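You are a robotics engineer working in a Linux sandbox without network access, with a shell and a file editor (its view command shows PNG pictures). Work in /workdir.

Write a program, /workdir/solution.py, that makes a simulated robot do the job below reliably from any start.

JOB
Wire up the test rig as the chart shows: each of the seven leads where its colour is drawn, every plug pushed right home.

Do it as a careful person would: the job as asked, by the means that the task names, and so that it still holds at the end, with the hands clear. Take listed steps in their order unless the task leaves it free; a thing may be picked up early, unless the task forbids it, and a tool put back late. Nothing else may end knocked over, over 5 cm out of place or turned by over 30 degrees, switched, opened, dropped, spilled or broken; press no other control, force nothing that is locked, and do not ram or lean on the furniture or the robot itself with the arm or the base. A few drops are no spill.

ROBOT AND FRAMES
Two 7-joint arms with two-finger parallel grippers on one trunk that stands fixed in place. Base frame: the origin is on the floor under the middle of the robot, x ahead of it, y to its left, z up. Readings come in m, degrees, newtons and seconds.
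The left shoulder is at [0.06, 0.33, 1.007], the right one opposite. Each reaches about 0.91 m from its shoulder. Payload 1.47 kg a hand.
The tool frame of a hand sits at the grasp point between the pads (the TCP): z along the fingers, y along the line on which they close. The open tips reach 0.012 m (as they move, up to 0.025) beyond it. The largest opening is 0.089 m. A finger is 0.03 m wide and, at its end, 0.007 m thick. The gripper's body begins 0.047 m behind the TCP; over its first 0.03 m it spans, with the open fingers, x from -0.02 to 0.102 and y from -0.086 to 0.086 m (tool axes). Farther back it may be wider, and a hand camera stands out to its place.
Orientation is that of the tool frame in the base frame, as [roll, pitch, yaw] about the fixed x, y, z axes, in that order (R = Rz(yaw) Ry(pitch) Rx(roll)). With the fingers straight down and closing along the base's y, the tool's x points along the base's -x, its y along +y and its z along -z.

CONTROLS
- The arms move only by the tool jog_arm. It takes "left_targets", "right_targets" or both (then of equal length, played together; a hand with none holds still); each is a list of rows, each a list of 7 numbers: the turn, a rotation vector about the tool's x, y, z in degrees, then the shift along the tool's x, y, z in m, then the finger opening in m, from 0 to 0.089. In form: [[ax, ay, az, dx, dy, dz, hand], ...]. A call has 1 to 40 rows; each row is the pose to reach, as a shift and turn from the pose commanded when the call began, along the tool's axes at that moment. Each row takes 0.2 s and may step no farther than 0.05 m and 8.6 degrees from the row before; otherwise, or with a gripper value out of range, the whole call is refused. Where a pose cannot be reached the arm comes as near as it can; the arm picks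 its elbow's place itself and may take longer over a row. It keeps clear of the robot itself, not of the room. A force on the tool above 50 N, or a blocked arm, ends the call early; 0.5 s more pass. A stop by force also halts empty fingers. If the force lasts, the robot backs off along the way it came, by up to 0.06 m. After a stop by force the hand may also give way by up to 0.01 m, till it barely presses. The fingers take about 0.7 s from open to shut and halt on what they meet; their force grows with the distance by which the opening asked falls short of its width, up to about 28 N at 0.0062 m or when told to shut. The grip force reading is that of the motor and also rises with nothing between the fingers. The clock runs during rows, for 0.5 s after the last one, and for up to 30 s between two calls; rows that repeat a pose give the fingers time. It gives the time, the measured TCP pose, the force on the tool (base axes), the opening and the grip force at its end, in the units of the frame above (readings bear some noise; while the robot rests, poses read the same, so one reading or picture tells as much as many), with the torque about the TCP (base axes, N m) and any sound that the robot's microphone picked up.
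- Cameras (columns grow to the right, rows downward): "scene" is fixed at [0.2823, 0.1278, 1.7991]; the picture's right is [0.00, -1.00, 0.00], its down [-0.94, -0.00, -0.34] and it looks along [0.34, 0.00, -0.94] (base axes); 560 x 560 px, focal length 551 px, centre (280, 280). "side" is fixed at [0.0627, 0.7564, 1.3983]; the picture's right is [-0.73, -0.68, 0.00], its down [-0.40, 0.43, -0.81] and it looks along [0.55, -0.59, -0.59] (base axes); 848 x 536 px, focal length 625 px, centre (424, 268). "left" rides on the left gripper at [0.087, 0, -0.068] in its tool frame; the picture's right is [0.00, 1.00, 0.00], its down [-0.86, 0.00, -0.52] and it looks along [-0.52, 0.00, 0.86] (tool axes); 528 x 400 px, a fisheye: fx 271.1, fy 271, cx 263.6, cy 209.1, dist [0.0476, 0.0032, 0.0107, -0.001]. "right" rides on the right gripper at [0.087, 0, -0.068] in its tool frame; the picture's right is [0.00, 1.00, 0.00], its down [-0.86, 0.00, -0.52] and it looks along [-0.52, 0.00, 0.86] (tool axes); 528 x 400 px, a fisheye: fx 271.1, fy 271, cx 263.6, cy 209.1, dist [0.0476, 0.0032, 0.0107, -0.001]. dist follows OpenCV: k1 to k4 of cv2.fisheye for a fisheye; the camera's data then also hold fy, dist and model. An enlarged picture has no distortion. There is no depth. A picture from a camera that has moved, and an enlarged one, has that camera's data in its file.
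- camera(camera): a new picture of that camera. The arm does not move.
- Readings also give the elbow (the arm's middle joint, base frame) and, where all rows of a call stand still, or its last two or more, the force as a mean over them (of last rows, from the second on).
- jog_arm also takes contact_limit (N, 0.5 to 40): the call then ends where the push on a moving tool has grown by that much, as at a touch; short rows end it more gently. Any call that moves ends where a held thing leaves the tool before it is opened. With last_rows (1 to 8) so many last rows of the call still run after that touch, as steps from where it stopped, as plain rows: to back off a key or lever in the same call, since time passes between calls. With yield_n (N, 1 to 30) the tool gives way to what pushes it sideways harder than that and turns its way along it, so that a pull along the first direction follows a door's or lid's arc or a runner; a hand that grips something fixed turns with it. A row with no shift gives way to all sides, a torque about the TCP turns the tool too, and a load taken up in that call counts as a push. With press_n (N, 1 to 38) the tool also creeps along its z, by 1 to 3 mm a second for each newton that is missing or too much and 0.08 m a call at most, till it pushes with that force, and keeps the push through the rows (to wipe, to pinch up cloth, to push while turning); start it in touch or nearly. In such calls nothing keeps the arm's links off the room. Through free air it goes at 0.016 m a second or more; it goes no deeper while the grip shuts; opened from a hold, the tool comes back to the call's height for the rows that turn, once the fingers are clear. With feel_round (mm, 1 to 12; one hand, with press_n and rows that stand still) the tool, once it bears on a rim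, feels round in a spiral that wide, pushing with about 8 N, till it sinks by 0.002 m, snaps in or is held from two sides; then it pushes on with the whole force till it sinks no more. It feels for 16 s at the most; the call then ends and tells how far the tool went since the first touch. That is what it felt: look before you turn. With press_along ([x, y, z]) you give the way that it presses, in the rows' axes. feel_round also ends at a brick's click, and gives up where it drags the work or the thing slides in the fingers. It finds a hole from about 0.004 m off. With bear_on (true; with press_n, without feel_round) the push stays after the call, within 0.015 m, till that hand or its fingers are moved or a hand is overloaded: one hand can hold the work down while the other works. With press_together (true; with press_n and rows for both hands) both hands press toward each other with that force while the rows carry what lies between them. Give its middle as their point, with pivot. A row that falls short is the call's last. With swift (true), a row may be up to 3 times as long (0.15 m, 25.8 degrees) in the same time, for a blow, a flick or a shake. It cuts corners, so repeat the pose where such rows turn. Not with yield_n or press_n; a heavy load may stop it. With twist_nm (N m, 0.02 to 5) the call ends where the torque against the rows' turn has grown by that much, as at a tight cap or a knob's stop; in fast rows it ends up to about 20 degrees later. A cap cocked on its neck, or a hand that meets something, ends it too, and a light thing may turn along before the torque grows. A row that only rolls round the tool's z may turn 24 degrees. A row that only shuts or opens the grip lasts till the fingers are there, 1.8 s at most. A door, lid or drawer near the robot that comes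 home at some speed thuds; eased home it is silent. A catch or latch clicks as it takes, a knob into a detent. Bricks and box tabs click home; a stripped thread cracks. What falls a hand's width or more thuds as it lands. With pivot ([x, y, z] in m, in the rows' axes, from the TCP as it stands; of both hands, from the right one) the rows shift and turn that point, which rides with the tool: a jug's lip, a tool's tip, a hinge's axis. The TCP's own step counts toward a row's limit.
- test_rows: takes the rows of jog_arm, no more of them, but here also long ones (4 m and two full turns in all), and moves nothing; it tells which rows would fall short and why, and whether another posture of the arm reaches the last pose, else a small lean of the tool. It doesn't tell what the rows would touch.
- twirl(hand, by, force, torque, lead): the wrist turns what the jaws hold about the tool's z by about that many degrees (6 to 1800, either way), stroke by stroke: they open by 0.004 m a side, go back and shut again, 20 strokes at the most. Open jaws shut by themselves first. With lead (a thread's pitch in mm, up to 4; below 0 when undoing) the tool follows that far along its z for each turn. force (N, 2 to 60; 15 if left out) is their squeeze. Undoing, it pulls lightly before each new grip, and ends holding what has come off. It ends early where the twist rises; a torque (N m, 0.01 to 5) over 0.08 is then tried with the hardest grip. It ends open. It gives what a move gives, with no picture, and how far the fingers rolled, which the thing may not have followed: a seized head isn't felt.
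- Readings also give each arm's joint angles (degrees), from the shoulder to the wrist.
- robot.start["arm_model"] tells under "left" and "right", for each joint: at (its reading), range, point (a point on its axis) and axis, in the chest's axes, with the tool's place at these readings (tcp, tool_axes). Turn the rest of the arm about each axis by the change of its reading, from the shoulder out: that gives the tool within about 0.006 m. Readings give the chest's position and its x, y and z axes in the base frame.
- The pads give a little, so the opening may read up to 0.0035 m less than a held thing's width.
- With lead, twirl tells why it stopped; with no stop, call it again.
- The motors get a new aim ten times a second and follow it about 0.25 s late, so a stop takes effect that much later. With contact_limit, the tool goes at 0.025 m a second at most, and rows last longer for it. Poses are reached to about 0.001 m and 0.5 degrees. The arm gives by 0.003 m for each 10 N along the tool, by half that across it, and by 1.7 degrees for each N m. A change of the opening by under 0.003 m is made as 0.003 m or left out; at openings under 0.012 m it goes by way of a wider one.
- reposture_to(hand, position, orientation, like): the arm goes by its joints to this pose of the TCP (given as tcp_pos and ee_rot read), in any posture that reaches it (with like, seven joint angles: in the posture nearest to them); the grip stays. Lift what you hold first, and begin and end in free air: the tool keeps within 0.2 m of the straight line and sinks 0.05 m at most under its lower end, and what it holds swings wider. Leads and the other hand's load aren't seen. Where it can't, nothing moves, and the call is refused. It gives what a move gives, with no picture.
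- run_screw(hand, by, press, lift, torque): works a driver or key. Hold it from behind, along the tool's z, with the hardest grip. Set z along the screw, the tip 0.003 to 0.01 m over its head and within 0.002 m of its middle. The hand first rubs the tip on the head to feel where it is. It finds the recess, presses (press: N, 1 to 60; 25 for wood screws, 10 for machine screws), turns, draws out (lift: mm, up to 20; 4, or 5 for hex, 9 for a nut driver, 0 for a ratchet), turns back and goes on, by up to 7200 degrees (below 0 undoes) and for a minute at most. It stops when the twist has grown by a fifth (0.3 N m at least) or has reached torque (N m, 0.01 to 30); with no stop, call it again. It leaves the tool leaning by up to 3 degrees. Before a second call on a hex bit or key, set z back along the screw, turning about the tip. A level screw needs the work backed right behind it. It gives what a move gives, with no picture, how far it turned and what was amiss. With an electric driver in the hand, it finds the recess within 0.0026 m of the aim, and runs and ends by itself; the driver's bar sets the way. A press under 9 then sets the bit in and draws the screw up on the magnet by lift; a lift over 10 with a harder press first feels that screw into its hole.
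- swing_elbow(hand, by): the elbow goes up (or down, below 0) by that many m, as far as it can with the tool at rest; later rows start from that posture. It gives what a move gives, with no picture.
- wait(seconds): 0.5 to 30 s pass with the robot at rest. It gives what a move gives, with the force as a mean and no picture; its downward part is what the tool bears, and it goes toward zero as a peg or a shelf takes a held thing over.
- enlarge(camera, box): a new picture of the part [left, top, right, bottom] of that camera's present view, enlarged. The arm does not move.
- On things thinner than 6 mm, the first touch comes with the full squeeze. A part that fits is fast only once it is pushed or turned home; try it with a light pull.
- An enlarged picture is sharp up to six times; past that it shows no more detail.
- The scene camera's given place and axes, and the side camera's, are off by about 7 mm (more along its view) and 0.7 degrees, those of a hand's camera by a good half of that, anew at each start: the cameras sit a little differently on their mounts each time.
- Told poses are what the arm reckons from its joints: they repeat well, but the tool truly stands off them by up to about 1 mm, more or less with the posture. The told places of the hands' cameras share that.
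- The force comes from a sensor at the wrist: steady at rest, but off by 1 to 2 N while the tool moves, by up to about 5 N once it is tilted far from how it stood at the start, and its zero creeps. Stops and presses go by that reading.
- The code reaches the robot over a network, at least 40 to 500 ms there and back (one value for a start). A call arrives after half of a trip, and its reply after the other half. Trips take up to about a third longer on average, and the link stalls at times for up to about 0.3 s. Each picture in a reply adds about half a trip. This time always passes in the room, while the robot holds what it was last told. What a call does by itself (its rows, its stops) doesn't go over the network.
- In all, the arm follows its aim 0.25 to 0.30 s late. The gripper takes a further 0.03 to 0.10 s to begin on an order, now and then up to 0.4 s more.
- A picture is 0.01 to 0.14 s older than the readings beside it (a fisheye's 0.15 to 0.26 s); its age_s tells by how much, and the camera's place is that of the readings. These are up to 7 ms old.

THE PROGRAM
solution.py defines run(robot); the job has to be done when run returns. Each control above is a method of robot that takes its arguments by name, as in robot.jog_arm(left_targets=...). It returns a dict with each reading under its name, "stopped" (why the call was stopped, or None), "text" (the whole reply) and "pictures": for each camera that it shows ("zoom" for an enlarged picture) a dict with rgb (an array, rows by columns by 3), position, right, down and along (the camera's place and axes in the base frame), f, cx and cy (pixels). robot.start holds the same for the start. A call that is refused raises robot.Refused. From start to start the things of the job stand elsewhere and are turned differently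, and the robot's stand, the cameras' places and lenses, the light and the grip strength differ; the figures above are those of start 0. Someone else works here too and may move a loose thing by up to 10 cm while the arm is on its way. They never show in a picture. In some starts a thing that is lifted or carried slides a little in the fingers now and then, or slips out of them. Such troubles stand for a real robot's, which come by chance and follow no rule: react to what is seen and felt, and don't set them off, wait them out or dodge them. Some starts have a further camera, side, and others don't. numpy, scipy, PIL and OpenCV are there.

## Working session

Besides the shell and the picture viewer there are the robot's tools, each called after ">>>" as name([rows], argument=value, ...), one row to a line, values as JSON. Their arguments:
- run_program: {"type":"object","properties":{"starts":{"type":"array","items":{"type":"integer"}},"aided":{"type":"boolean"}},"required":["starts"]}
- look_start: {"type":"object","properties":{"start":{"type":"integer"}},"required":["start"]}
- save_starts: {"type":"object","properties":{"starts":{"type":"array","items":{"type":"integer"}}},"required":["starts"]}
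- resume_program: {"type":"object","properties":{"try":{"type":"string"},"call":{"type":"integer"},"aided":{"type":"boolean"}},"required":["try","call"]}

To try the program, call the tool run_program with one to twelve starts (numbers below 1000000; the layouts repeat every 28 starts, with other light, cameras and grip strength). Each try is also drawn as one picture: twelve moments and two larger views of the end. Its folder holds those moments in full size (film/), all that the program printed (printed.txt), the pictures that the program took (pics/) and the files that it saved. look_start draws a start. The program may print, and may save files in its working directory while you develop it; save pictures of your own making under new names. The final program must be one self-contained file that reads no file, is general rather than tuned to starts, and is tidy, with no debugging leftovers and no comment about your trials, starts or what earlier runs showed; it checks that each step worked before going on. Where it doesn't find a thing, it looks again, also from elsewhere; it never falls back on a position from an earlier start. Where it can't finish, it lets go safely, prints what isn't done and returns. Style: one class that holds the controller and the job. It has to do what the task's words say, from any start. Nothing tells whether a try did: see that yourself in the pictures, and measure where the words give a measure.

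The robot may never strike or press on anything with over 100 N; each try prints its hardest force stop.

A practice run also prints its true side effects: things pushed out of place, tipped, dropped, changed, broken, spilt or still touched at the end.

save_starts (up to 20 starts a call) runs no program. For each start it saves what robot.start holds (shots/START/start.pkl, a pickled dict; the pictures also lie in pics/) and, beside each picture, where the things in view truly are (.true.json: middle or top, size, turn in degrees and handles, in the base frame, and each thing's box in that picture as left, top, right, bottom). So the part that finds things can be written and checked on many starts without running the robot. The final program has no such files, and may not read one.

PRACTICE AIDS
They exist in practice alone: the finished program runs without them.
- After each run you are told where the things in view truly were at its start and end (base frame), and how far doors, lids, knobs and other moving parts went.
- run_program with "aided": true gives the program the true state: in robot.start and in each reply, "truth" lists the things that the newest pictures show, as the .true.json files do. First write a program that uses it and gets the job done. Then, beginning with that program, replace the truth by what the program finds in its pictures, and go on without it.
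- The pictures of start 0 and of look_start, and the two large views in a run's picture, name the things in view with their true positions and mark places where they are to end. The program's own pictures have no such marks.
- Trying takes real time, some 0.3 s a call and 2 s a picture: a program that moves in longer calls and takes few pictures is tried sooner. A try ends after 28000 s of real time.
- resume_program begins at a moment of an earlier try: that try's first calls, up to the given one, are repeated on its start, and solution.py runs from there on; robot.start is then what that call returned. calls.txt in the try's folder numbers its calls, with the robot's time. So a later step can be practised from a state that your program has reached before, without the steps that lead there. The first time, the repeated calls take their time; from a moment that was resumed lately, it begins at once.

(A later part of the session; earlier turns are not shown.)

```bash
cd /workdir && sed -n 1,420p dev/main.py
```

```text
"""Wires up the test rig: each plug is found, gripped at a slant and pushed home in its socket.

Everything is planned in the rig's frame: its origin lies on the table under the jig's + socket,
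x points away from the robot, y to its left and z up. A pose of a hand is [x, y, z, yaw, lean,
roll] in m and degrees. Its point is the toe, the corner of the fingertips on the camera's side.
At yaw 0 the camera is on the side away from the robot, and a positive lean tips the fingers away
from the robot. A lying plug has the yaw of the hand that grips it with the camera over its cable.
"""
from collections import Counter
from functools import lru_cache
from itertools import product

import cv2
import numpy as np
from scipy import ndimage
from scipy.optimize import least_squares
from scipy.spatial.transform import Rotation

# The chart: colour, the hand that does it, and the sockets in the order in which they are filled.
LEADS = [
    ("black", "left", ("jig -", "supply -")),
    ("red", "left", ("supply +", "meter A")),
    ("yellow", "left", ("jig +", "meter COM")),
    ("grey", "left", ("supply 12V", "hub 12V")),
    ("white", "right", ("jig DATA", "hub 1")),
    ("green", "right", ("hub 2", "purple phone")),
    ("blue", "right", ("hub 3", "pink phone")),
]
# Faces that carry sockets: x from, x to, y from, y to, height, colour.
FACES = {
    "jig": (-0.072, 0.030, -0.069, 0.065, 0.037, (95, 98, 108)),
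    "hub": (-0.050, 0.010, -0.249, -0.102, 0.0355, (165, 168, 176)),
    "supply": (0.083, 0.212, -0.045, 0.065, 0.0708, (190, 187, 175)),
    "meter": (0.083, 0.212, -0.136, -0.054, 0.0448, (195, 105, 35)),
    "pink": (0.107, 0.116, -0.221, -0.156, 0.1495, (200, 130, 150)),
    "purple": (0.180, 0.189, -0.241, -0.176, 0.1497, (100, 65, 150)),
}
# Sockets: face, x, y, kind of plug.
SOCKETS = {
    "jig -": ("jig", 0.0, 0.0432, "banana"),
    "jig +": ("jig", 0.0, 0.0, "banana"),
    "jig DATA": ("jig", 0.0, -0.0442, "C"),
    "hub 12V": ("hub", -0.0238, -0.1224, "barrel"),
    "hub 1": ("hub", -0.0238, -0.1586, "A"),
    "hub 2": ("hub", -0.0238, -0.1936, "A"),
    "hub 3": ("hub", -0.0238, -0.2288, "A"),
    "supply +": ("supply", 0.1005, 0.0463, "banana"),
    "supply -": ("supply", 0.1005, 0.0111, "banana"),
    "supply 12V": ("supply", 0.1005, -0.0240, "barrel"),
    "meter A": ("meter", 0.1005, -0.0752, "banana"),
    "meter COM": ("meter", 0.1005, -0.1134, "banana"),
    "pink phone": ("pink", 0.1116, -0.1885, "C"),
    "purple phone": ("purple", 0.1848, -0.2085, "C"),
}
RED_RINGS = ("jig +", "supply +", "meter A")
# The table, and the rest of the rig (board, circuit, knobs, phone stands), as x, x, y, y, height.
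TABLE = (-0.149, 0.5, -0.9, 0.408, 0.0)
FITTINGS = [
    (-0.083, 0.218, -0.258, 0.071, 0.010),
    (-0.064, -0.024, -0.058, 0.056, 0.045),
    (0.135, 0.167, -0.030, 0.052, 0.090),
    (0.135, 0.165, -0.110, -0.080, 0.060),
    (0.097, 0.126, -0.228, -0.149, 0.052),
    (0.170, 0.199, -0.248, -0.169, 0.052),
]
# The room that belongs to the neighbouring work places.
NEIGHBOURS = [
    (-0.11, 0.5, -0.9, -0.607, 0.05),
    (0.13, 0.5, -0.9, -0.607, 0.28),
    (-0.02, 0.5, 0.42, 0.7, 0.04),
]
# Plugs as they lie: width, height and length of the body, and length of the metal tip.
PLUGS = {
    "banana": (0.012, 0.012, 0.032, 0.016),
    "barrel": (0.012, 0.012, 0.028, 0.010),
    "A": (0.017, 0.009, 0.027, 0.008),
    "C": (0.013, 0.008, 0.024, 0.006),
    "A on edge": (0.009, 0.017, 0.027, 0.008),
    "C on edge": (0.008, 0.013, 0.024, 0.006),
}
# The width and height of their metal tips.
TIPS = {"banana": (0.004, 0.004), "barrel": (0.0055, 0.0055), "A": (0.012, 0.0045), "C": (0.0083, 0.0026)}
# Colours against the table's, as logarithms of red over green and of blue over green.
TINTS = {"red": (1.12, 0.0), "yellow": (0.12, -1.21), "green": (-0.84, -0.49), "blue": (-0.57, 0.75)}
SIDE = {"left": 1, "right": -1}
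OTHER = {"left": "right", "right": "left"}
TABLE_HEIGHT = 0.75
MIDDLE = -0.095  # of the rig, in y
CELL = 0.002
OPEN = 0.089
SLANT = 30.0  # of the fingers from upright, when they grip a lying plug to push it in
TOE = np.array([0.015, 0.0, 0.025])  # in the tool frame
CAMERA = np.array([0.087, 0.0, -0.068])
CAMERA_AXES = np.array([[0.0, 1.0, 0.0], [-0.856, 0.0, -0.517], [-0.517, 0.0, 0.856]])
UP = np.array([0.0, 0.0, 1.0])


def heading(yaw):
    """Where the tip of a lying plug points, and the direction across it."""
    cos, sin = np.cos(np.radians(yaw)), np.sin(np.radians(yaw))
    return np.array([-cos, -sin, 0.0]), np.array([-sin, cos, 0.0])


def attitude(pose):
    turn = Rotation.from_euler("ZXY", [pose[3], pose[5], -pose[4]], degrees=True)
    return turn.as_matrix() * [1, -1, -1]


def raised(pose, by):
    return pose + np.array([0, 0, by, 0, 0, 0])


def wrapped(angle):
    return (angle + 180) % 360 - 180


def mesh(x0, x1, y0, y1, step):
    xs = x0 + step * np.arange(round((x1 - x0) / step) + 1)
    ys = y0 + step * np.arange(round((y1 - y0) / step) + 1)
    return np.meshgrid(xs, ys, indexing="ij")


def points(x, y, z):
    return np.stack(np.broadcast_arrays(x, y, z), -1)


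def project(picture, where):
    """Pixels at which a picture shows points."""
    seen = (np.asarray(where) - picture["position"]) @ picture["axes"].T
    if picture.get("model") == "fisheye":
        radius = np.maximum(np.hypot(seen[..., 0], seen[..., 1]), 1e-9)
        angle = np.arctan2(radius, seen[..., 2])
        scale = angle * np.polyval([*picture["dist"][::-1], 1], angle ** 2) / radius
    else:
        scale = 1 / np.maximum(seen[..., 2], 1e-6)
    focal = picture["f"], picture.get("fy", picture["f"])
    return seen[..., :2] * scale[..., None] * focal + (picture["cx"], picture["cy"])


def sample(picture, where):
    """A picture's colours at a grid of points; black where it does not show them."""
    pixels = np.clip(project(picture, where), -9, 9999).astype(np.float32)
    return cv2.remap(picture["rgb"], pixels, None, cv2.INTER_LINEAR).astype(np.float32)


def shades(rgb):
    """Brightness, red over green and blue over green, as logarithms."""
    logs = np.log(rgb + 6)
    return points(logs.mean(-1), logs[..., 0] - logs[..., 1], logs[..., 2] - logs[..., 1])


def ramp(value, low, high):
    return np.clip((value - low) / (high - low), 0, 1)


class Wiring:
    """The controller of both arms, and the job."""

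    def __init__(self, robot):
        self.robot = robot
        self.state = dict(robot.start)
        self.lens = {hand: robot.start["pictures"][hand] for hand in SIDE}
        self.joints = {hand: np.array(robot.start["arm_model"][hand]["point"]) for hand in SIDE}
        self.origin, self.axes = np.array([0.55, 0.13, TABLE_HEIGHT]), np.eye(3)
        self.mount = {hand: np.zeros(6) for hand in SIDE}
        self.gap = {hand: OPEN for hand in SIDE}
        self.sockets = {name: np.array([x, y, FACES[face][4]])
                        for name, (face, x, y, _) in SOCKETS.items()}
        self.filled = {}  # socket: the pose in which a hand grips the plug that stands in it
        self.snapped = False
        self.yaw = {hand: -180.0 * side for hand, side in SIDE.items()}
        self.map_room()

    # ---------------------------------------------------------------- the room

    def map_room(self):
        """Height maps of what a plug can lie on, and of what a hand has to stay above."""
        x, y = self.cells = mesh(-0.4, 0.5, -0.9, 0.7, CELL)

        def heights(boxes):
            return np.max([np.where((x >= x0) & (x <= x1) & (y >= y0) & (y <= y1), top, -0.5)
                           for x0, x1, y0, y1, top, *_ in boxes], axis=0)

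        self.ground = heights([TABLE, *FITTINGS, *FACES.values()])
        chart = np.where((y > -0.2) & (x > 0.195), np.minimum((x - 0.195) * 1.8, 0.27), -0.5)
        solid = np.max([self.ground, heights(NEIGHBOURS), chart], axis=0)
        self.solid = ndimage.maximum_filter(solid, 3)

    def height(self, table, x, y):
        rows = np.clip(np.rint((x + 0.4) / CELL).astype(int), 0, table.shape[0] - 1)
        columns = np.clip(np.rint((y + 0.9) / CELL).astype(int), 0, table.shape[1] - 1)
        return table[rows, columns]

    def obstacles(self, cables=False):
        """The height map with the plugs that stand in the rig, and the arches of their cables."""
        x, y = self.cells
        table = self.solid
        for name in self.filled:
            place = self.sockets[name]
            distance = np.hypot(x - place[0], y - place[1])
            above = np.minimum(0.08, 0.11 - distance) if cables else np.where(distance < 0.011, 0.045, -1)
            table = np.maximum(table, place[2] + above)
        return table

    @staticmethod
    def hand_boxes(gap):
        """The hand as boxes along the tool's axes, from its toe; the fingers come first."""
        half = gap / 2
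        boxes = np.reshape([(-0.015, 0.015, half, half + 0.007, -0.045, 0.025),
                            (-0.010, 0.010, half + 0.007, half + 0.014, -0.045, 0.017),
                            (-0.010, 0.010, 0.03, 0.053 + 0.75 * half, -0.065, -0.028),
                            (-0.030, 0.030, 0.0, 0.054, -0.100, -0.047),
                            (-0.038, 0.038, 0.0, 0.054, -0.160, -0.100),
                            (-0.058, -0.030, 0.0, 0.020, -0.122, -0.080),
                            (0.074, 0.102, 0.0, 0.014, -0.095, -0.061),
                            (-0.050, 0.050, 0.0, 0.050, -0.290, -0.170)], (-1, 3, 2))
        return [box * [[1], [side], [1]] - TOE[:, None] for box in boxes for side in (1, -1)]

    @classmethod
    @lru_cache
    def outline(cls, gap, boxes=None, spacing=0.014):
        """Points on the hand, or on its first boxes."""
        cloud = []
        for box in cls.hand_boxes(gap)[:boxes]:
            axes = [np.linspace(a, b, 2 + int(abs(b - a) / spacing)) for a, b in box]
            cloud += [p for p in product(*axes) if any(v in (a[0], a[-1]) for v, a in zip(p, axes))]
        return np.array(cloud)

    def clearance(self, pose, outline, table):
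        """How far the hand stays above a height map."""
        x, y, z = (outline @ attitude(pose).T + pose[:3]).T
        return (z - self.height(table, x, y)).min()

    # ---------------------------------------------------------------- moving

    def call(self, name, **arguments):
        reply = getattr(self.robot, name)(**arguments)
        self.state.update(reply)
        self.snapped |= "snap" in reply["text"]
        return reply

    def tool(self, pose):
        """The TCP and the tool's axes in the base frame."""
        axes = self.axes @ attitude(pose)
        return self.origin + self.axes @ pose[:3] - axes @ TOE, axes

    def pose(self, hand):
        """The pose that a hand reports."""
        axes = Rotation.from_euler("xyz", self.state[hand + "_ee_rot"], degrees=True).as_matrix()
        toe = (np.array(self.state[hand + "_tcp_pos"]) + axes @ TOE - self.origin) @ self.axes
        turn = Rotation.from_matrix(self.axes.T @ axes * [1, -1, -1])
        yaw, roll, pitch = turn.as_euler("ZXY", degrees=True)
        return np.array([*toe, self.yaw[hand] + wrapped(yaw - self.yaw[hand]), -pitch, roll])

    def steps(self, hand, way, step, turn):
        poses = [self.pose(hand)]
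        for pose in way:
            change = pose - poses[-1]
            count = max(np.linalg.norm(change[:3]) / step, np.linalg.norm(change[3:]) / turn)
            poses += list(np.linspace(poses[-1], pose, int(np.ceil(count - 1e-6)) + 1)[1:])
        return poses[1:] or poses

    def rows(self, hand, poses, gaps=None):
        place, axes = self.tool(self.pose(hand))
        rows, last = [], np.zeros(3)
        for pose, gap in zip(poses, gaps or [self.gap[hand]] * len(poses)):
            there, turned = self.tool(pose)
            turn = Rotation.from_matrix(axes.T @ turned).as_rotvec(degrees=True)
            if np.linalg.norm(turn - last) > 180:
                turn = turn - 360 * turn / np.linalg.norm(turn)
            rows.append([float(v) for v in (*turn, *(there - place) @ axes, gap)])
            last = turn
        return {hand + "_targets": rows}

    def move(self, hand, *way, gap=None, step=0.04, **options):
        """Moves through poses; returns why it stopped short, or None."""
        if gap is not None:
            self.gap[hand] = gap
        poses = self.steps(hand, way, step, 7.0)
        while poses:
            part, poses = poses[:39], poses[39:]
            rows = self.rows(hand, part + part[-1:])
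            self.yaw[hand] = (self.pose(hand)[3] + part[-1][3]) / 2
            stopped = self.call("jog_arm", **rows, **options)["stopped"]
            self.yaw[hand] = self.pose(hand)[3]
            if stopped:
                return stopped
        return None

    def go(self, hand, *way, **options):
        """A move through free air, which has to arrive."""
        for part in (way, way[-1:]):
            stopped = self.move(hand, *part, **options)
            miss = self.pose(hand) - way[-1]
            if stopped:
                break
            if np.linalg.norm(miss[:3]) < 0.003 and np.linalg.norm(miss[3:]) < 2.5:
                return
        raise RuntimeError(f"the {hand} hand did not arrive ({stopped or 'out of reach'})")

    def fingers(self, hand, gap):
        """Opens or shuts the fingers where they are; returns the opening reached."""
        self.gap[hand] = gap = min(gap, OPEN)
        self.call("jog_arm", **{hand + "_targets": [[0, 0, 0, 0, 0, 0, gap]] * 2})
        return self.state[hand + "_finger_gap"]

    def in_reach(self, hand, pose, spare=0.025):
        """A quick guess whether the arm is long enough and its wrist turns far enough."""
        shoulder, _, _, elbow, wrist, _, flange = self.joints[hand]
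        upper, fore = np.linalg.norm(elbow - shoulder), np.linalg.norm(wrist - elbow)
        offset = np.linalg.norm((flange - wrist)[:2])
        place, axes = self.tool(pose)
        way = place - 0.247 * axes[:, 2] - shoulder - self.state["chest position"]
        along = way @ axes[:, 2]
        span = np.hypot(along, np.linalg.norm(way - along * axes[:, 2]) - offset)
        if not 0.12 < span < upper + fore - spare:
            return False
        swing = np.degrees(np.arccos((fore ** 2 + span ** 2 - upper ** 2) / (2 * fore * span)))
        turn = SIDE[hand] * (pose[3] - np.degrees(np.arctan2(way[1], way[0])))
        return -185 - 0.7 * swing < turn < 110

    def can_follow(self, hand, way):
        """Asks the robot whether the arm can follow these poses from where it is."""
        poses = self.steps(hand, way, 0.25, 40.0)[:40]
        try:
            reply = self.robot.test_rows(**self.rows(hand, poses))
        except self.robot.Refused:
            return False
        return "fall short" not in reply["text"]

    def route(self, hand, start, end, gap):
        """Poses that lead from one pose to another, within reach and high over what lies between."""
        table, outline = self.obstacles(cables=True), self.outline(gap)
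        for lean in (-90, 0, 20, 40):
            tops = [np.array([*pose[:2], 0, pose[3], max(pose[4], lean), pose[5]]) for pose in (start, end)]
            needed = 0.045 - min(self.clearance(pose, outline, table) for pose in np.linspace(*tops, 15))
            tops[0][2], tops[1][2] = max(needed, start[2]), max(needed, end[2])
            if all(self.in_reach(hand, pose, 0.015) for pose in np.linspace(*tops, 5)):
                break
        up, down = (raised(pose, min(top[2] - pose[2], 0.05)) for pose, top in zip((start, end), tops))
        return [up, *tops, down, end]

    def travel(self, hand, end, gap=OPEN):
        way = self.route(hand, self.pose(hand), end, max(gap, self.gap[hand]))
        if self.pose(hand)[2] < 0.05 and gap != self.gap[hand]:
            self.go(hand, way.pop(0))
        self.go(hand, *way, gap=gap)

    def station(self, ahead, aside, height, yaw, lean):
        """A pose that far ahead of the robot and that far to the left of the rig's middle."""
        return np.array([ahead - self.origin[0], MIDDLE + aside, height, yaw, lean, 0])

    def rest(self, hand):
        """Takes the arm aside, into a posture with the elbow out and far from the joints' ends."""
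        side, here = SIDE[hand], self.pose(hand)
        pose = self.station(0.33, 0.47 * side - self.origin[1] - MIDDLE, 0.3, -90 * side, 0)
        if here[2] < 0.28:
            ways = [self.route(hand, here, pose, OPEN)]
            ways += [[here + [ahead, 0, rise, 0, lean, 0], np.array([*here[:2], 0.3, here[3], 0, 0])]
                     for ahead, rise, lean in product((0, 0.04, -0.04), (0.08, 0.03), (0, -20, 20))]
            self.move(hand, *next((way for way in ways if self.can_follow(hand, way)), ways[0]))
        place, axes = self.tool(pose)
        self.call("reposture_to", hand=hand, position=place.tolist(),
                  orientation=Rotation.from_matrix(axes).as_euler("xyz", degrees=True).tolist(),
                  like=[-60, 30, 60, 120, -50, 60, -50])
        self.yaw[hand] = pose[3]

    def touch_down(self, hand, pose, lowest=-0.003):
        """Lowers the hand over a pose till it meets something; returns how far above it that is."""
        fast = np.arange(self.pose(hand)[2] - pose[2], 0.007, -0.004)[1:]
        heights = [*fast, *np.arange(0.007, lowest, -0.0015), lowest]
        self.move(hand, *[raised(pose, height) for height in heights], contact_limit=3)
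        return self.pose(hand)[2] - pose[2]

    # ---------------------------------------------------------------- looking

    def photograph(self, hand, about=None, radius=None):
        """A picture from a hand's camera, enlarged round a point if one is given."""
        if about is None:
            picture = self.call("camera", camera=hand)["pictures"][hand]
        else:
            pose = self.pose(hand)
            lens = dict(self.lens[hand], position=pose[:3] + attitude(pose) @ (CAMERA - TOE),
                        axes=CAMERA_AXES @ attitude(pose).T)
            size = np.array(lens["rgb"].shape[1::-1])
            half = min(lens["f"] * np.arctan(radius / np.linalg.norm(about - lens["position"])),
                       size[1] / 2)
            middle = np.clip(project(lens, about), half, size - half)
            box = [int(v) for v in (*middle - half, *middle + half)]
            picture = self.call("enlarge", camera=hand, box=box)["pictures"]["zoom"]
        return dict(picture, hand=hand, pose=self.pose(hand), gap=self.state[hand + "_finger_gap"])

    def placed(self, picture, mount=None):
        """A picture with its camera's true place and axes in the rig's frame."""
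        mount = self.mount[picture["hand"]] if mount is None else mount
        axes = np.array([picture["right"], picture["down"], picture["along"]])
        position = (picture["position"] + mount[:3] @ axes - self.origin) @ self.axes
        axes = Rotation.from_rotvec(mount[3:]).as_matrix() @ axes @ self.axes
        return dict(picture, position=position, axes=axes)

    def aim(self, hand, target, height, yaws, leans=(18, 8, -4, -16, -28)):
        """Brings the camera that high over a point's level, to see it past the fingers."""
        table, outline = self.obstacles(cables=True), self.outline(OPEN)
        ray = np.array([-np.sin(np.radians(20)), 0, np.cos(np.radians(20))])
        for lean, yaw, more in sorted(product(leans, yaws, (0, 0.05, 0.1)), key=lambda choice: (
                abs(choice[0] - leans[0]) + abs(choice[1] - yaws[0]) / 5 + 250 * choice[2])):
            pose = np.array([0, 0, 0, yaw, lean, 0.0])
            sight = attitude(pose) @ ray
            pose[:3] = target + sight * (height + more) / sight[2] - attitude(pose) @ (CAMERA - TOE)
            if (self.in_reach(hand, pose) and self.clearance(pose, outline, table) > 0.015
                    and self.can_follow(hand, self.route(hand, self.pose(hand), pose, OPEN))):
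                self.travel(hand, pose)
                return True
        return False

    # ---------------------------------------------------------------- finding the rig

    @staticmethod
    def drawing(face, x, y):
        """What a face of the rig looks like at a grid of points."""
```

```bash
cd /workdir && sed -n 420,790p dev/main.py
```

```text
        """What a face of the rig looks like at a grid of points."""
        x0, x1, y0, y1, _, colour = FACES[face]
        dark, metal, red, wood = (38, 38, 40), (150, 150, 150), (190, 45, 40), (140, 105, 60)
        image = np.full(x.shape + (3,), wood, np.float32)
        image[(x > x0) & (x < x1) & (y > y0) & (y < y1)] = colour
        for name, (owner, sx, sy, kind) in SOCKETS.items():
            if owner != face:
                continue
            radius = np.hypot(x - sx, y - sy)
            if kind == "banana":
                image[(radius > 0.005) & (radius < 0.00875)] = red if name in RED_RINGS else dark
                image[radius < 0.0023] = dark
            elif kind == "barrel":
                image[radius < 0.0035] = dark
            else:
                deep, wide = (0.0027, 0.0065) if kind == "A" else (0.0017, 0.0046)
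                beyond = np.maximum(abs(x - sx) - deep, abs(y - sy) - wide)
                image[beyond < 0.0008] = metal
                image[beyond < 0] = dark
        return image

    def guess_rig(self, pictures):
        """Moves the frame to where the faces match these pictures best."""
        step, reach, best = 0.003, 75, (-np.inf,)
        weights = np.float32([0.12, 1, 1])
        for yaw in range(-16, 17, 4):
            turn = Rotation.from_euler("z", yaw, degrees=True).as_matrix()
            score = 0
            for face, picture in product(("jig", "hub", "supply", "meter"), pictures):
                x0, x1, y0, y1, top, _ = FACES[face]
                x, y = mesh(x0 - 0.012, x1 + 0.012, y0 - 0.012, y1 + 0.012, step)
                pattern = cv2.GaussianBlur(shades(self.drawing(face, x, y)) * weights, (0, 0), 0.8)
                x, y = mesh(x[0, 0] - reach * step, x[-1, 0] + reach * step,
                            y[0, 0] - reach * step, y[0, -1] + reach * step, step)
                image = shades(sample(self.placed(picture), points(x, y, top) @ turn.T)) * weights
                match = cv2.matchTemplate(image, pattern, cv2.TM_CCOEFF_NORMED)
                score = score + cv2.dilate(match, np.ones((3, 3)))
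            if score.max() > best[0]:
                best = score.max(), np.unravel_index(score.argmax(), score.shape), turn
        _, cell, turn = best
        self.axes = self.axes @ turn
        self.origin = self.origin + self.axes @ [*(np.array(cell) - reach) * step, 0]

    def spot_socket(self, picture, name, reach):
        """The pixel at which a socket shows within reach of its expected place, or None."""
        face, sx, sy, _ = SOCKETS[name]
        step = 0.00025
        deep = 0.004 if "phone" in name else 0.011
        pattern = self.drawing(face, *mesh(sx - deep, sx + deep, sy - 0.011, sy + 0.011, step))
        x, y = mesh(-deep - reach, deep + reach, -0.011 - reach, 0.011 + reach, step)
        match = cv2.matchTemplate(sample(picture, points(x, y, 0) + self.sockets[name]),
                                  cv2.GaussianBlur(pattern, (0, 0), 2), cv2.TM_CCOEFF_NORMED)
        if match.max() < 0.7:
            return None
        shift = np.array(np.unravel_index(match.argmax(), match.shape)) * step - reach
        return project(picture, self.sockets[name] + [*shift, 0])

    def fit_rig(self, pictures, reach):
        """Fits the rig's place and the cameras' mounts to the sockets; tells if they agree."""
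        sightings = []
        for picture in pictures:
            placed = self.placed(picture)
            pixels = {name: self.spot_socket(placed, name, reach) for name in SOCKETS}
            pixels = {name: pixel for name, pixel in pixels.items() if pixel is not None}
            if len(pixels) >= 3:
                sightings.append((picture, np.array([self.sockets[name] for name in pixels]),
                                  np.array(list(pixels.values()))))
        if not sightings:
            return False
        origin, axes = self.origin, self.axes

        def misses(values):
            self.origin = origin + values[:3]
            self.axes = axes @ Rotation.from_rotvec(values[3] * UP).as_matrix()
            self.mount = {"left": values[4:10], "right": values[10:]}
            errors = [(project(self.placed(picture), places) - pixels).ravel() / picture["f"] / 0.002
                      for picture, places, pixels in sightings]
            priors = values[4:] / np.tile([0.002] * 3 + [0.004] * 3, 2)
            level = np.full(30, (self.origin[2] - TABLE_HEIGHT) / 0.0015)
            return np.concatenate([*errors, priors, level])

        guess = np.concatenate([np.zeros(4), self.mount["left"], self.mount["right"]])
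        errors = misses(least_squares(misses, guess, loss="soft_l1", x_scale=0.001).x)
        counts = [sum(len(places) for picture, places, _ in sightings if picture["hand"] == hand)
                  for hand in {picture["hand"] for picture in pictures}]
        return min(counts) >= 15 and np.median(abs(errors)) < 1.2

    def survey(self):
        """Finds the rig and calibrates both hand cameras on it."""
        first = [dict(self.lens[hand], hand=hand) for hand in SIDE]
        for hand in SIDE:
            self.rest(hand)
        middle = np.array([0.06, -0.09, 0.05])
        self.guess_rig(first)
        for attempt in range(3):
            pictures = []
            for hand, side in SIDE.items():
                for yaw, leans in ((-180, (-16, -28)), (-170, (12, 2, -8, -20)), (-130, (8, -4, -16)),
                                   (-95, (-12, -24)), (-55, (18, 8, -4))):
                    yaws = [side * (yaw + 12 * attempt + more) for more in (0, 15, 30)]
                    if self.aim(hand, middle, 0.31, yaws, leans):
                        pictures.append(self.photograph(hand, middle, 0.19))
                self.rest(hand)
            if attempt:
                self.guess_rig(pictures)
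            if [self.fit_rig(pictures, reach) for reach in (0.014, 0.006, 0.003)][-1]:
                return
            self.mount = {hand: np.zeros(6) for hand in SIDE}
        raise RuntimeError("the rig was not found")

    # ---------------------------------------------------------------- finding plugs

    def hidden(self, eye, where, pose, gap):
        """Which of these points the fingers of a hand in that pose hide from an eye."""
        axes = attitude(pose)
        rays = ((where - eye) @ axes).astype(np.float32) + 1e-9
        eye, hidden = (eye - pose[:3]) @ axes, False
        for box in self.hand_boxes(gap)[:6]:
            one, other = ((side - eye).astype(np.float32) / rays for side in box.T)
            enter, leave = np.minimum(one, other).max(-1), np.maximum(one, other).min(-1)
            hidden = hidden | (np.maximum(enter, 0) < np.minimum(leave, 1))
        return hidden

    def view(self, picture, middle, radius, step):
        """A grid on the ground, and how much each point of it looks like each lead's colour."""
        picture = self.placed(picture)
        x, y = mesh(middle[0] - radius, middle[0] + radius, middle[1] - radius, middle[1] + radius, step)
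        ground = self.height(self.ground, x, y)
        where = points(x, y, np.maximum(ground, 0) + 0.008)
        rgb = sample(picture, where)
        shade = shades(rgb)
        shade[..., 1:] = cv2.GaussianBlur(shade[..., 1:], (0, 0), 1.0)
        shown = (rgb.sum(-1) > 0) & (ground >= 0) & (self.height(self.solid, x, y) < ground + 0.05)
        shown &= ~self.hidden(picture["position"], where, picture["pose"], picture["gap"])
        sight = picture["position"] - where
        for rise in np.arange(0.002, 0.15, 0.006):
            back = sight[..., :2] * rise / sight[..., 2:]
            shown &= self.height(self.ground, x + back[..., 0], y + back[..., 1]) < where[..., 2] + rise
        bare = shown & (ground == 0) & (shade[..., 0] > np.percentile(shade[..., 0], 90) - 0.9)
        table = np.median(shade[bare if bare.sum() > 100 else slice(None)].reshape(-1, 3), axis=0)
        bare &= abs(shade - table)[..., 1:].max(-1) < 0.3
        skip = round(0.004 / step)
        coarse = np.where(bare[..., None], shade, table)[::skip, ::skip]
        shade -= cv2.resize(ndimage.median_filter(coarse, (13, 13, 1), mode="reflect"), x.shape[::-1])
        light, tint = shade[..., 0], shade[..., 1:]
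        strength, coolness = np.linalg.norm(tint, axis=-1), tint[..., 1] - tint[..., 0]
        maps = {}
        for colour, wanted in TINTS.items():
            share = tint @ wanted / np.dot(wanted, wanted)
            agreement = share * np.linalg.norm(wanted) / (strength + 1e-6)
            maps[colour] = ramp(share, 0.25, 0.6) * ramp(agreement, 0.82, 0.92)
        plain = ramp(strength, 0.32, 0.22) * (ground < 0.02)
        maps["black"] = plain * ramp(light, -0.35, -0.7) * ramp(coolness, -0.01, 0.07)
        maps["white"] = plain * ramp(light, 0.08, 0.24)
        maps["grey"] = (plain * ramp(coolness, 0.045, 0.12)
                        * ramp(light, -0.75, -0.55) * ramp(light, 0.25, 0.12))
        return dict(x=x, y=y, step=step,
                    maps={colour: (like * shown).astype(np.float32) for colour, like in maps.items()})

    @staticmethod
    @lru_cache(None)
    def plug_pattern(kind, yaw, step):
        """Weights that reward a plug's body and tail, and punish its colour all round it."""
        width, _, length, tip = PLUGS[kind]
        grid = points(*mesh(-0.04, 0.04, -0.04, 0.04, step), 0)
        along, across = (grid @ direction for direction in heading(yaw))
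        across, end, side = abs(across), length / 2, width / 2

        def patch(back, front, inner, outer):
            inside = (ramp(along - back, -step / 2, step / 2) * ramp(front - along, -step / 2, step / 2)
                      * ramp(outer - across, -step / 2, step / 2) * (across >= inner))
            return inside / inside.sum()

        return (patch(-end, end, 0, side)
                - 0.6 * patch(-end, end, side + 0.0005, side + 0.004)
                - 0.25 * patch(end, end + 0.004, 0, side + 0.002)
                - 0.2 * patch(-end - 0.005, -end, 0.004, side + 0.002)
                + 0.25 * patch(-end - 0.016, -end, 0, 0.002)
                - 0.2 * patch(end + tip, end + tip + 0.008, 0, 0.004)).astype(np.float32)

    def detect(self, view, colour, kinds, yaws):
        """The loose plugs of a colour that a view shows, best first."""
        x, y, like = view["x"], view["y"], view["maps"][colour]
        best = np.full(like.shape, -np.inf)
        choice = np.zeros(like.shape, int)
        choices = list(product(kinds, yaws))
        for index, (kind, yaw) in enumerate(choices):
            score = cv2.filter2D(like, -1, self.plug_pattern(kind, yaw, view["step"]),
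                                 borderType=cv2.BORDER_CONSTANT)
            choice[score > best] = index
            best = np.maximum(best, score)
        for name in self.filled:
            best[np.hypot(x - self.sockets[name][0], y - self.sockets[name][1]) < 0.02] = -np.inf
        plugs = []
        while len(plugs) < 5 and best.max() > 0.45:
            cell = np.unravel_index(best.argmax(), best.shape)
            kind, yaw = choices[choice[cell]]
            place = np.array([x[cell], y[cell], max(self.height(self.ground, x[cell], y[cell]), 0)])
            plugs.append(dict(colour=colour, kind=kind, place=place, yaw=yaw, score=best[cell], view=view))
            along, across = ((points(x, y, 0) - place) @ way for way in heading(yaw))
            best[(along > -0.032) & (along < 0.025) & (abs(across) < 0.011)] = -np.inf
        return plugs

    def find_plugs(self, hand, colour, kinds, wanted):
        """Searches the hand's side of the table, then looks at the likeliest plugs from close by.

        Returns the wide view, and the plugs of the wanted kind that a close view shows.
        """
        side, first = SIDE[hand], None
        shapes = [shape for shape in PLUGS if shape.split()[0] in kinds]
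        for x, y, yaw in ((0.02, 0.32, -60), (0.05, 0.19, -100), (0.03, 0.03, -30), (0.1, 0.38, 0)):
            target = np.array([x, MIDDLE + side * y, 0])
            if not self.aim(hand, target, 0.33, [side * (yaw + more) for more in (0, 30, -30)]):
                continue
            wide = self.view(self.photograph(hand), target, 0.24, 0.001)
            first = first or wide
            guesses = self.detect(wide, colour, shapes, range(0, 360, 10))
            guesses.sort(key=lambda plug: 0.3 * (plug["place"][2] > 0.02) - plug["score"]
                         - 0.15 * (plug["kind"] == wanted))
            doubtful = []
            for guess in guesses[:3]:
                plugs = [plug for plug in self.look_closely(hand, shapes, guess)
                         if plug["kind"] == wanted or plug["kind"].endswith("on edge")]
                if plugs and plugs[0]["score"] > 0.85:
                    return first, [plug for plug in plugs if plug["score"] > 0.85]
                doubtful += [plug for plug in plugs if plug["score"] > 0.68]
            if doubtful:
                return first, [max(doubtful, key=lambda plug: plug["score"])]
        return first, []

    def look_closely(self, hand, shapes, guess):
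        """The plugs that a close picture shows round the place of a guessed one."""
        side, place = SIDE[hand], guess["place"]
        yaw = np.clip(side * self.hand_yaw(hand, guess["yaw"]), -120, 40)
        if not self.aim(hand, place, 0.2, [side * (yaw + more) for more in (0, -25, 25, -55, 55)]):
            return []
        view = self.view(self.photograph(hand, place, 0.085), place, 0.08, 0.0005)
        return [plug for plug in self.detect(view, guess["colour"], shapes, range(0, 360, 4))
                if np.linalg.norm(plug["place"] - place) < 0.05]

    @staticmethod
    def lookup(view, image, spots):
        rows, columns = (np.rint((spots[..., axis] - view[name][0, 0]) / view["step"]).astype(int)
                         .clip(0, len(image) - 1) for axis, name in enumerate("xy"))
        return image[rows, columns]

    def litter(self, view, plug):
        """How high cables and plugs, other than this plug, lie at each point of a view."""
        def disc(size):
            return cv2.getStructuringElement(cv2.MORPH_ELLIPSE, (round(size / view["step"] / 2) * 2 + 1,) * 2)

        width, _, length = PLUGS[plug["kind"]][:3]
        along, across = (abs((points(view["x"], view["y"], 0) - plug["place"]) @ way)
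                         for way in heading(plug["yaw"]))
        beyond = np.maximum(along - length / 2, across - width / 2)
        own = view["maps"][plug["colour"]] > 0.5
        others = (np.max(list(view["maps"].values()), axis=0) > 0.5) & ~own
        own, others = (cv2.morphologyEx(mask.astype(np.uint8), cv2.MORPH_OPEN, disc(0.002))
                       for mask in (own & (beyond > 0.0015), others))
        thick = cv2.morphologyEx(own | others, cv2.MORPH_OPEN, disc(0.0075))
        crossing = cv2.dilate(others * (beyond < -0.002), disc(0.026)) & others
        return np.maximum((thick | crossing) * 0.012, (own | others) * 0.0045)

    def clutter(self, view, litter, place, yaw, kind):
        """The mean height of the litter in the room that the fingers need round a lying plug."""
        width, _, length, tip = PLUGS[kind]
        along, across = mesh(-length / 2 - 0.015, length / 2 + tip, -width / 2 - 0.015,
                             width / 2 + 0.015, 0.002)
        forward, sideways = heading(yaw)
        spots = place + along[..., None] * forward + across[..., None] * sideways
        return (self.lookup(view, litter, spots) * ((along > -length / 2) | (abs(across) > 0.007))).mean()

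    # ---------------------------------------------------------------- moving a plug that lies badly

    @staticmethod
    def hand_yaw(hand, yaw):
        """The same direction as a yaw within the range of a hand."""
        return SIDE[hand] * ((SIDE[hand] * yaw + 240) % 360 - 240)

    def fits(self, hand, pose, gap, table):
        """Whether the hand can come down into a pose."""
        return (self.in_reach(hand, pose) and self.in_reach(hand, raised(pose, 0.06))
                and self.clearance(raised(pose, 0.002), self.outline(gap), table) > 0)

    def rests_on(self, plug, litter, pose, gap):
        """How far above a pose the fingers would come to rest on litter, and how much they meet."""
        spots = self.outline(gap, 4, 0.003) @ attitude(pose).T + pose[:3]
        depths = self.lookup(plug["view"], litter, spots) + plug["place"][2] - spots[:, 2]
        return max(depths.max(), 0), (depths > 0.001).sum()

    def steep_grips(self, hand, plug):
        """Costs, poses and openings with which the hand can take a plug from above."""
        width, thickness = PLUGS[plug["kind"]][:2]
        forward, sideways = heading(plug["yaw"])
        table, litter, grips = self.obstacles(), self.litter(plug["view"], plug), []
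        for flip, (lean, ahead), roll, shift, (room, aside) in product(
                (0, 180), ((-20, 0.007), (-8, 0.013), (8, 0.017), (20, 0.021), (35, 0.023)),
                (0, -10, 10, -20, 20), (0, 0.007, -0.007),
                ((0.01, 0), (0.01, 0.0025), (0.01, -0.0025), (0.005, 0))):
            yaw, gap = self.hand_yaw(hand, plug["yaw"] + flip), width + room
            place = plug["place"] + shift * forward + aside * sideways - ahead * heading(yaw)[0]
            pose = np.array([*place, yaw, lean, roll])
            pose[2] -= (self.outline(gap) @ attitude(pose)[2]).min()
            height, amount = self.rests_on(plug, litter, pose, gap)
            higher = height + ((gap + width) / 2 + 0.007) * np.sin(np.radians(abs(roll)))
            if higher < thickness - 0.003 and self.fits(hand, pose, gap, table):
                caught = self.rests_on(plug, litter, pose, width + 0.003)[1]
                grips.append((flip / 300 + abs(lean) / 80 + abs(roll) / 10 + abs(shift) * 70
                              + abs(aside) * 100 + (0.01 - room) * 100 + height * 200
                              + np.sqrt(amount + caught) / 5, pose, gap))
        return sorted(grips, key=lambda grip: grip[0])

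    def free_places(self, hand, plug, wide, tether):
        """Costs, places and turns by which a plug would come to lie in the open."""
        side, kind, places = SIDE[hand], plug["kind"], []
        litter = self.litter(wide, plug)
        litter[(wide["maps"][plug["colour"]] > 0.5) & (litter < 0.01)] *= 0.3
        for x, y, turn in product(np.arange(-0.105, 0.06, 0.015), np.arange(0.205, 0.47, 0.015),
                                  (0, -30, 30, -60, 60)):
            place, yaw = np.array([x, MIDDLE + side * y, 0]), plug["yaw"] + turn
            way, tail = place - plug["place"], place - 0.05 * heading(yaw)[0]
            if np.linalg.norm(way) > 0.025:
                places.append((abs(turn) / 60 + np.linalg.norm(way) * 4 + max(-way @ heading(yaw)[0], 0) * 8
                               + 5000 * self.clutter(wide, litter, place, yaw, kind)
                               + ramp(y, 0.25, 0.2) + 0.4 * ramp(x, -0.085, -0.105) + ramp(x, 0, 0.1)
                               + 15 * max(np.linalg.norm(tail - tether) - 0.24, 0), place, turn))
        table, good = self.obstacles(), []
        for cost, place, turn in sorted(places, key=lambda choice: choice[0]):
            slants = [self.slant_pose(hand, dict(plug, place=place, yaw=plug["yaw"] + turn + more), 0.028)
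                      for more in (0, -15, 15)]
            if len(good) < 30 and all(self.fits(hand, slant, 0.03, table) for slant in slants):
                good.append((cost, place, turn))
        return good

    def shift(self, hand, plug, wide, tether):
        """Carries a plug to a free place; False if the hand has no way to do so."""
        width, thickness = PLUGS[plug["kind"]][:2]
        table, plans = self.obstacles(), []
        for (cost, grip, gap), (more, place, turn) in product(
                self.steep_grips(hand, plug)[:20], self.free_places(hand, plug, wide, tether)):
            spin = Rotation.from_euler("z", turn, degrees=True)
            put = np.array([*place + spin.apply(grip[:3] - plug["place"]), grip[3] + turn, *grip[4:]])
            if self.fits(hand, put, gap, table):
                plans.append((cost + more, grip, gap, put, plug["yaw"] + turn))
        plans.sort(key=lambda plan: plan[0])
        for _, grip, gap, put, yaw in plans[:2] + plans[2::max(len(plans) // 8, 1)]:
            if self.can_follow(hand, [raised(grip, 0.06), grip, raised(put, 0.04), put]):
                break
        else:
            return False
        met = self.reach_for(hand, grip, gap, thickness - 0.003)
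        if self.fingers(hand, 0) < 0.0025:
            raise RuntimeError("the fingers shut on nothing")
        lead_in = raised(put, 0.02 + met) - [*0.03 * heading(yaw)[0], 0, 0, 0]
        lift = max(0.025 - self.clearance(pose, self.outline(width), table) + pose[2]
                   for pose in np.linspace(grip, lead_in, 15))
        self.go(hand, *[raised(pose, lift - pose[2]) for pose in (grip, lead_in)], lead_in,
                raised(put, 0.012 + met), step=0.03)
        self.touch_down(hand, put)
        self.let_go(hand)
        return True

    def nudge(self, hand, plug):
        """Drags a plug with the shut fingers on its back: away from a wall, or over onto its flat.

        False if the hand has no way to do so.
        """
        kind, place = plug["kind"], plug["place"]
        forward, sideways = heading(plug["yaw"])
        table, litter, ways, drags = self.obstacles(), self.litter(plug["view"], plug), [], []
        body = np.array([along * forward + across * sideways
```

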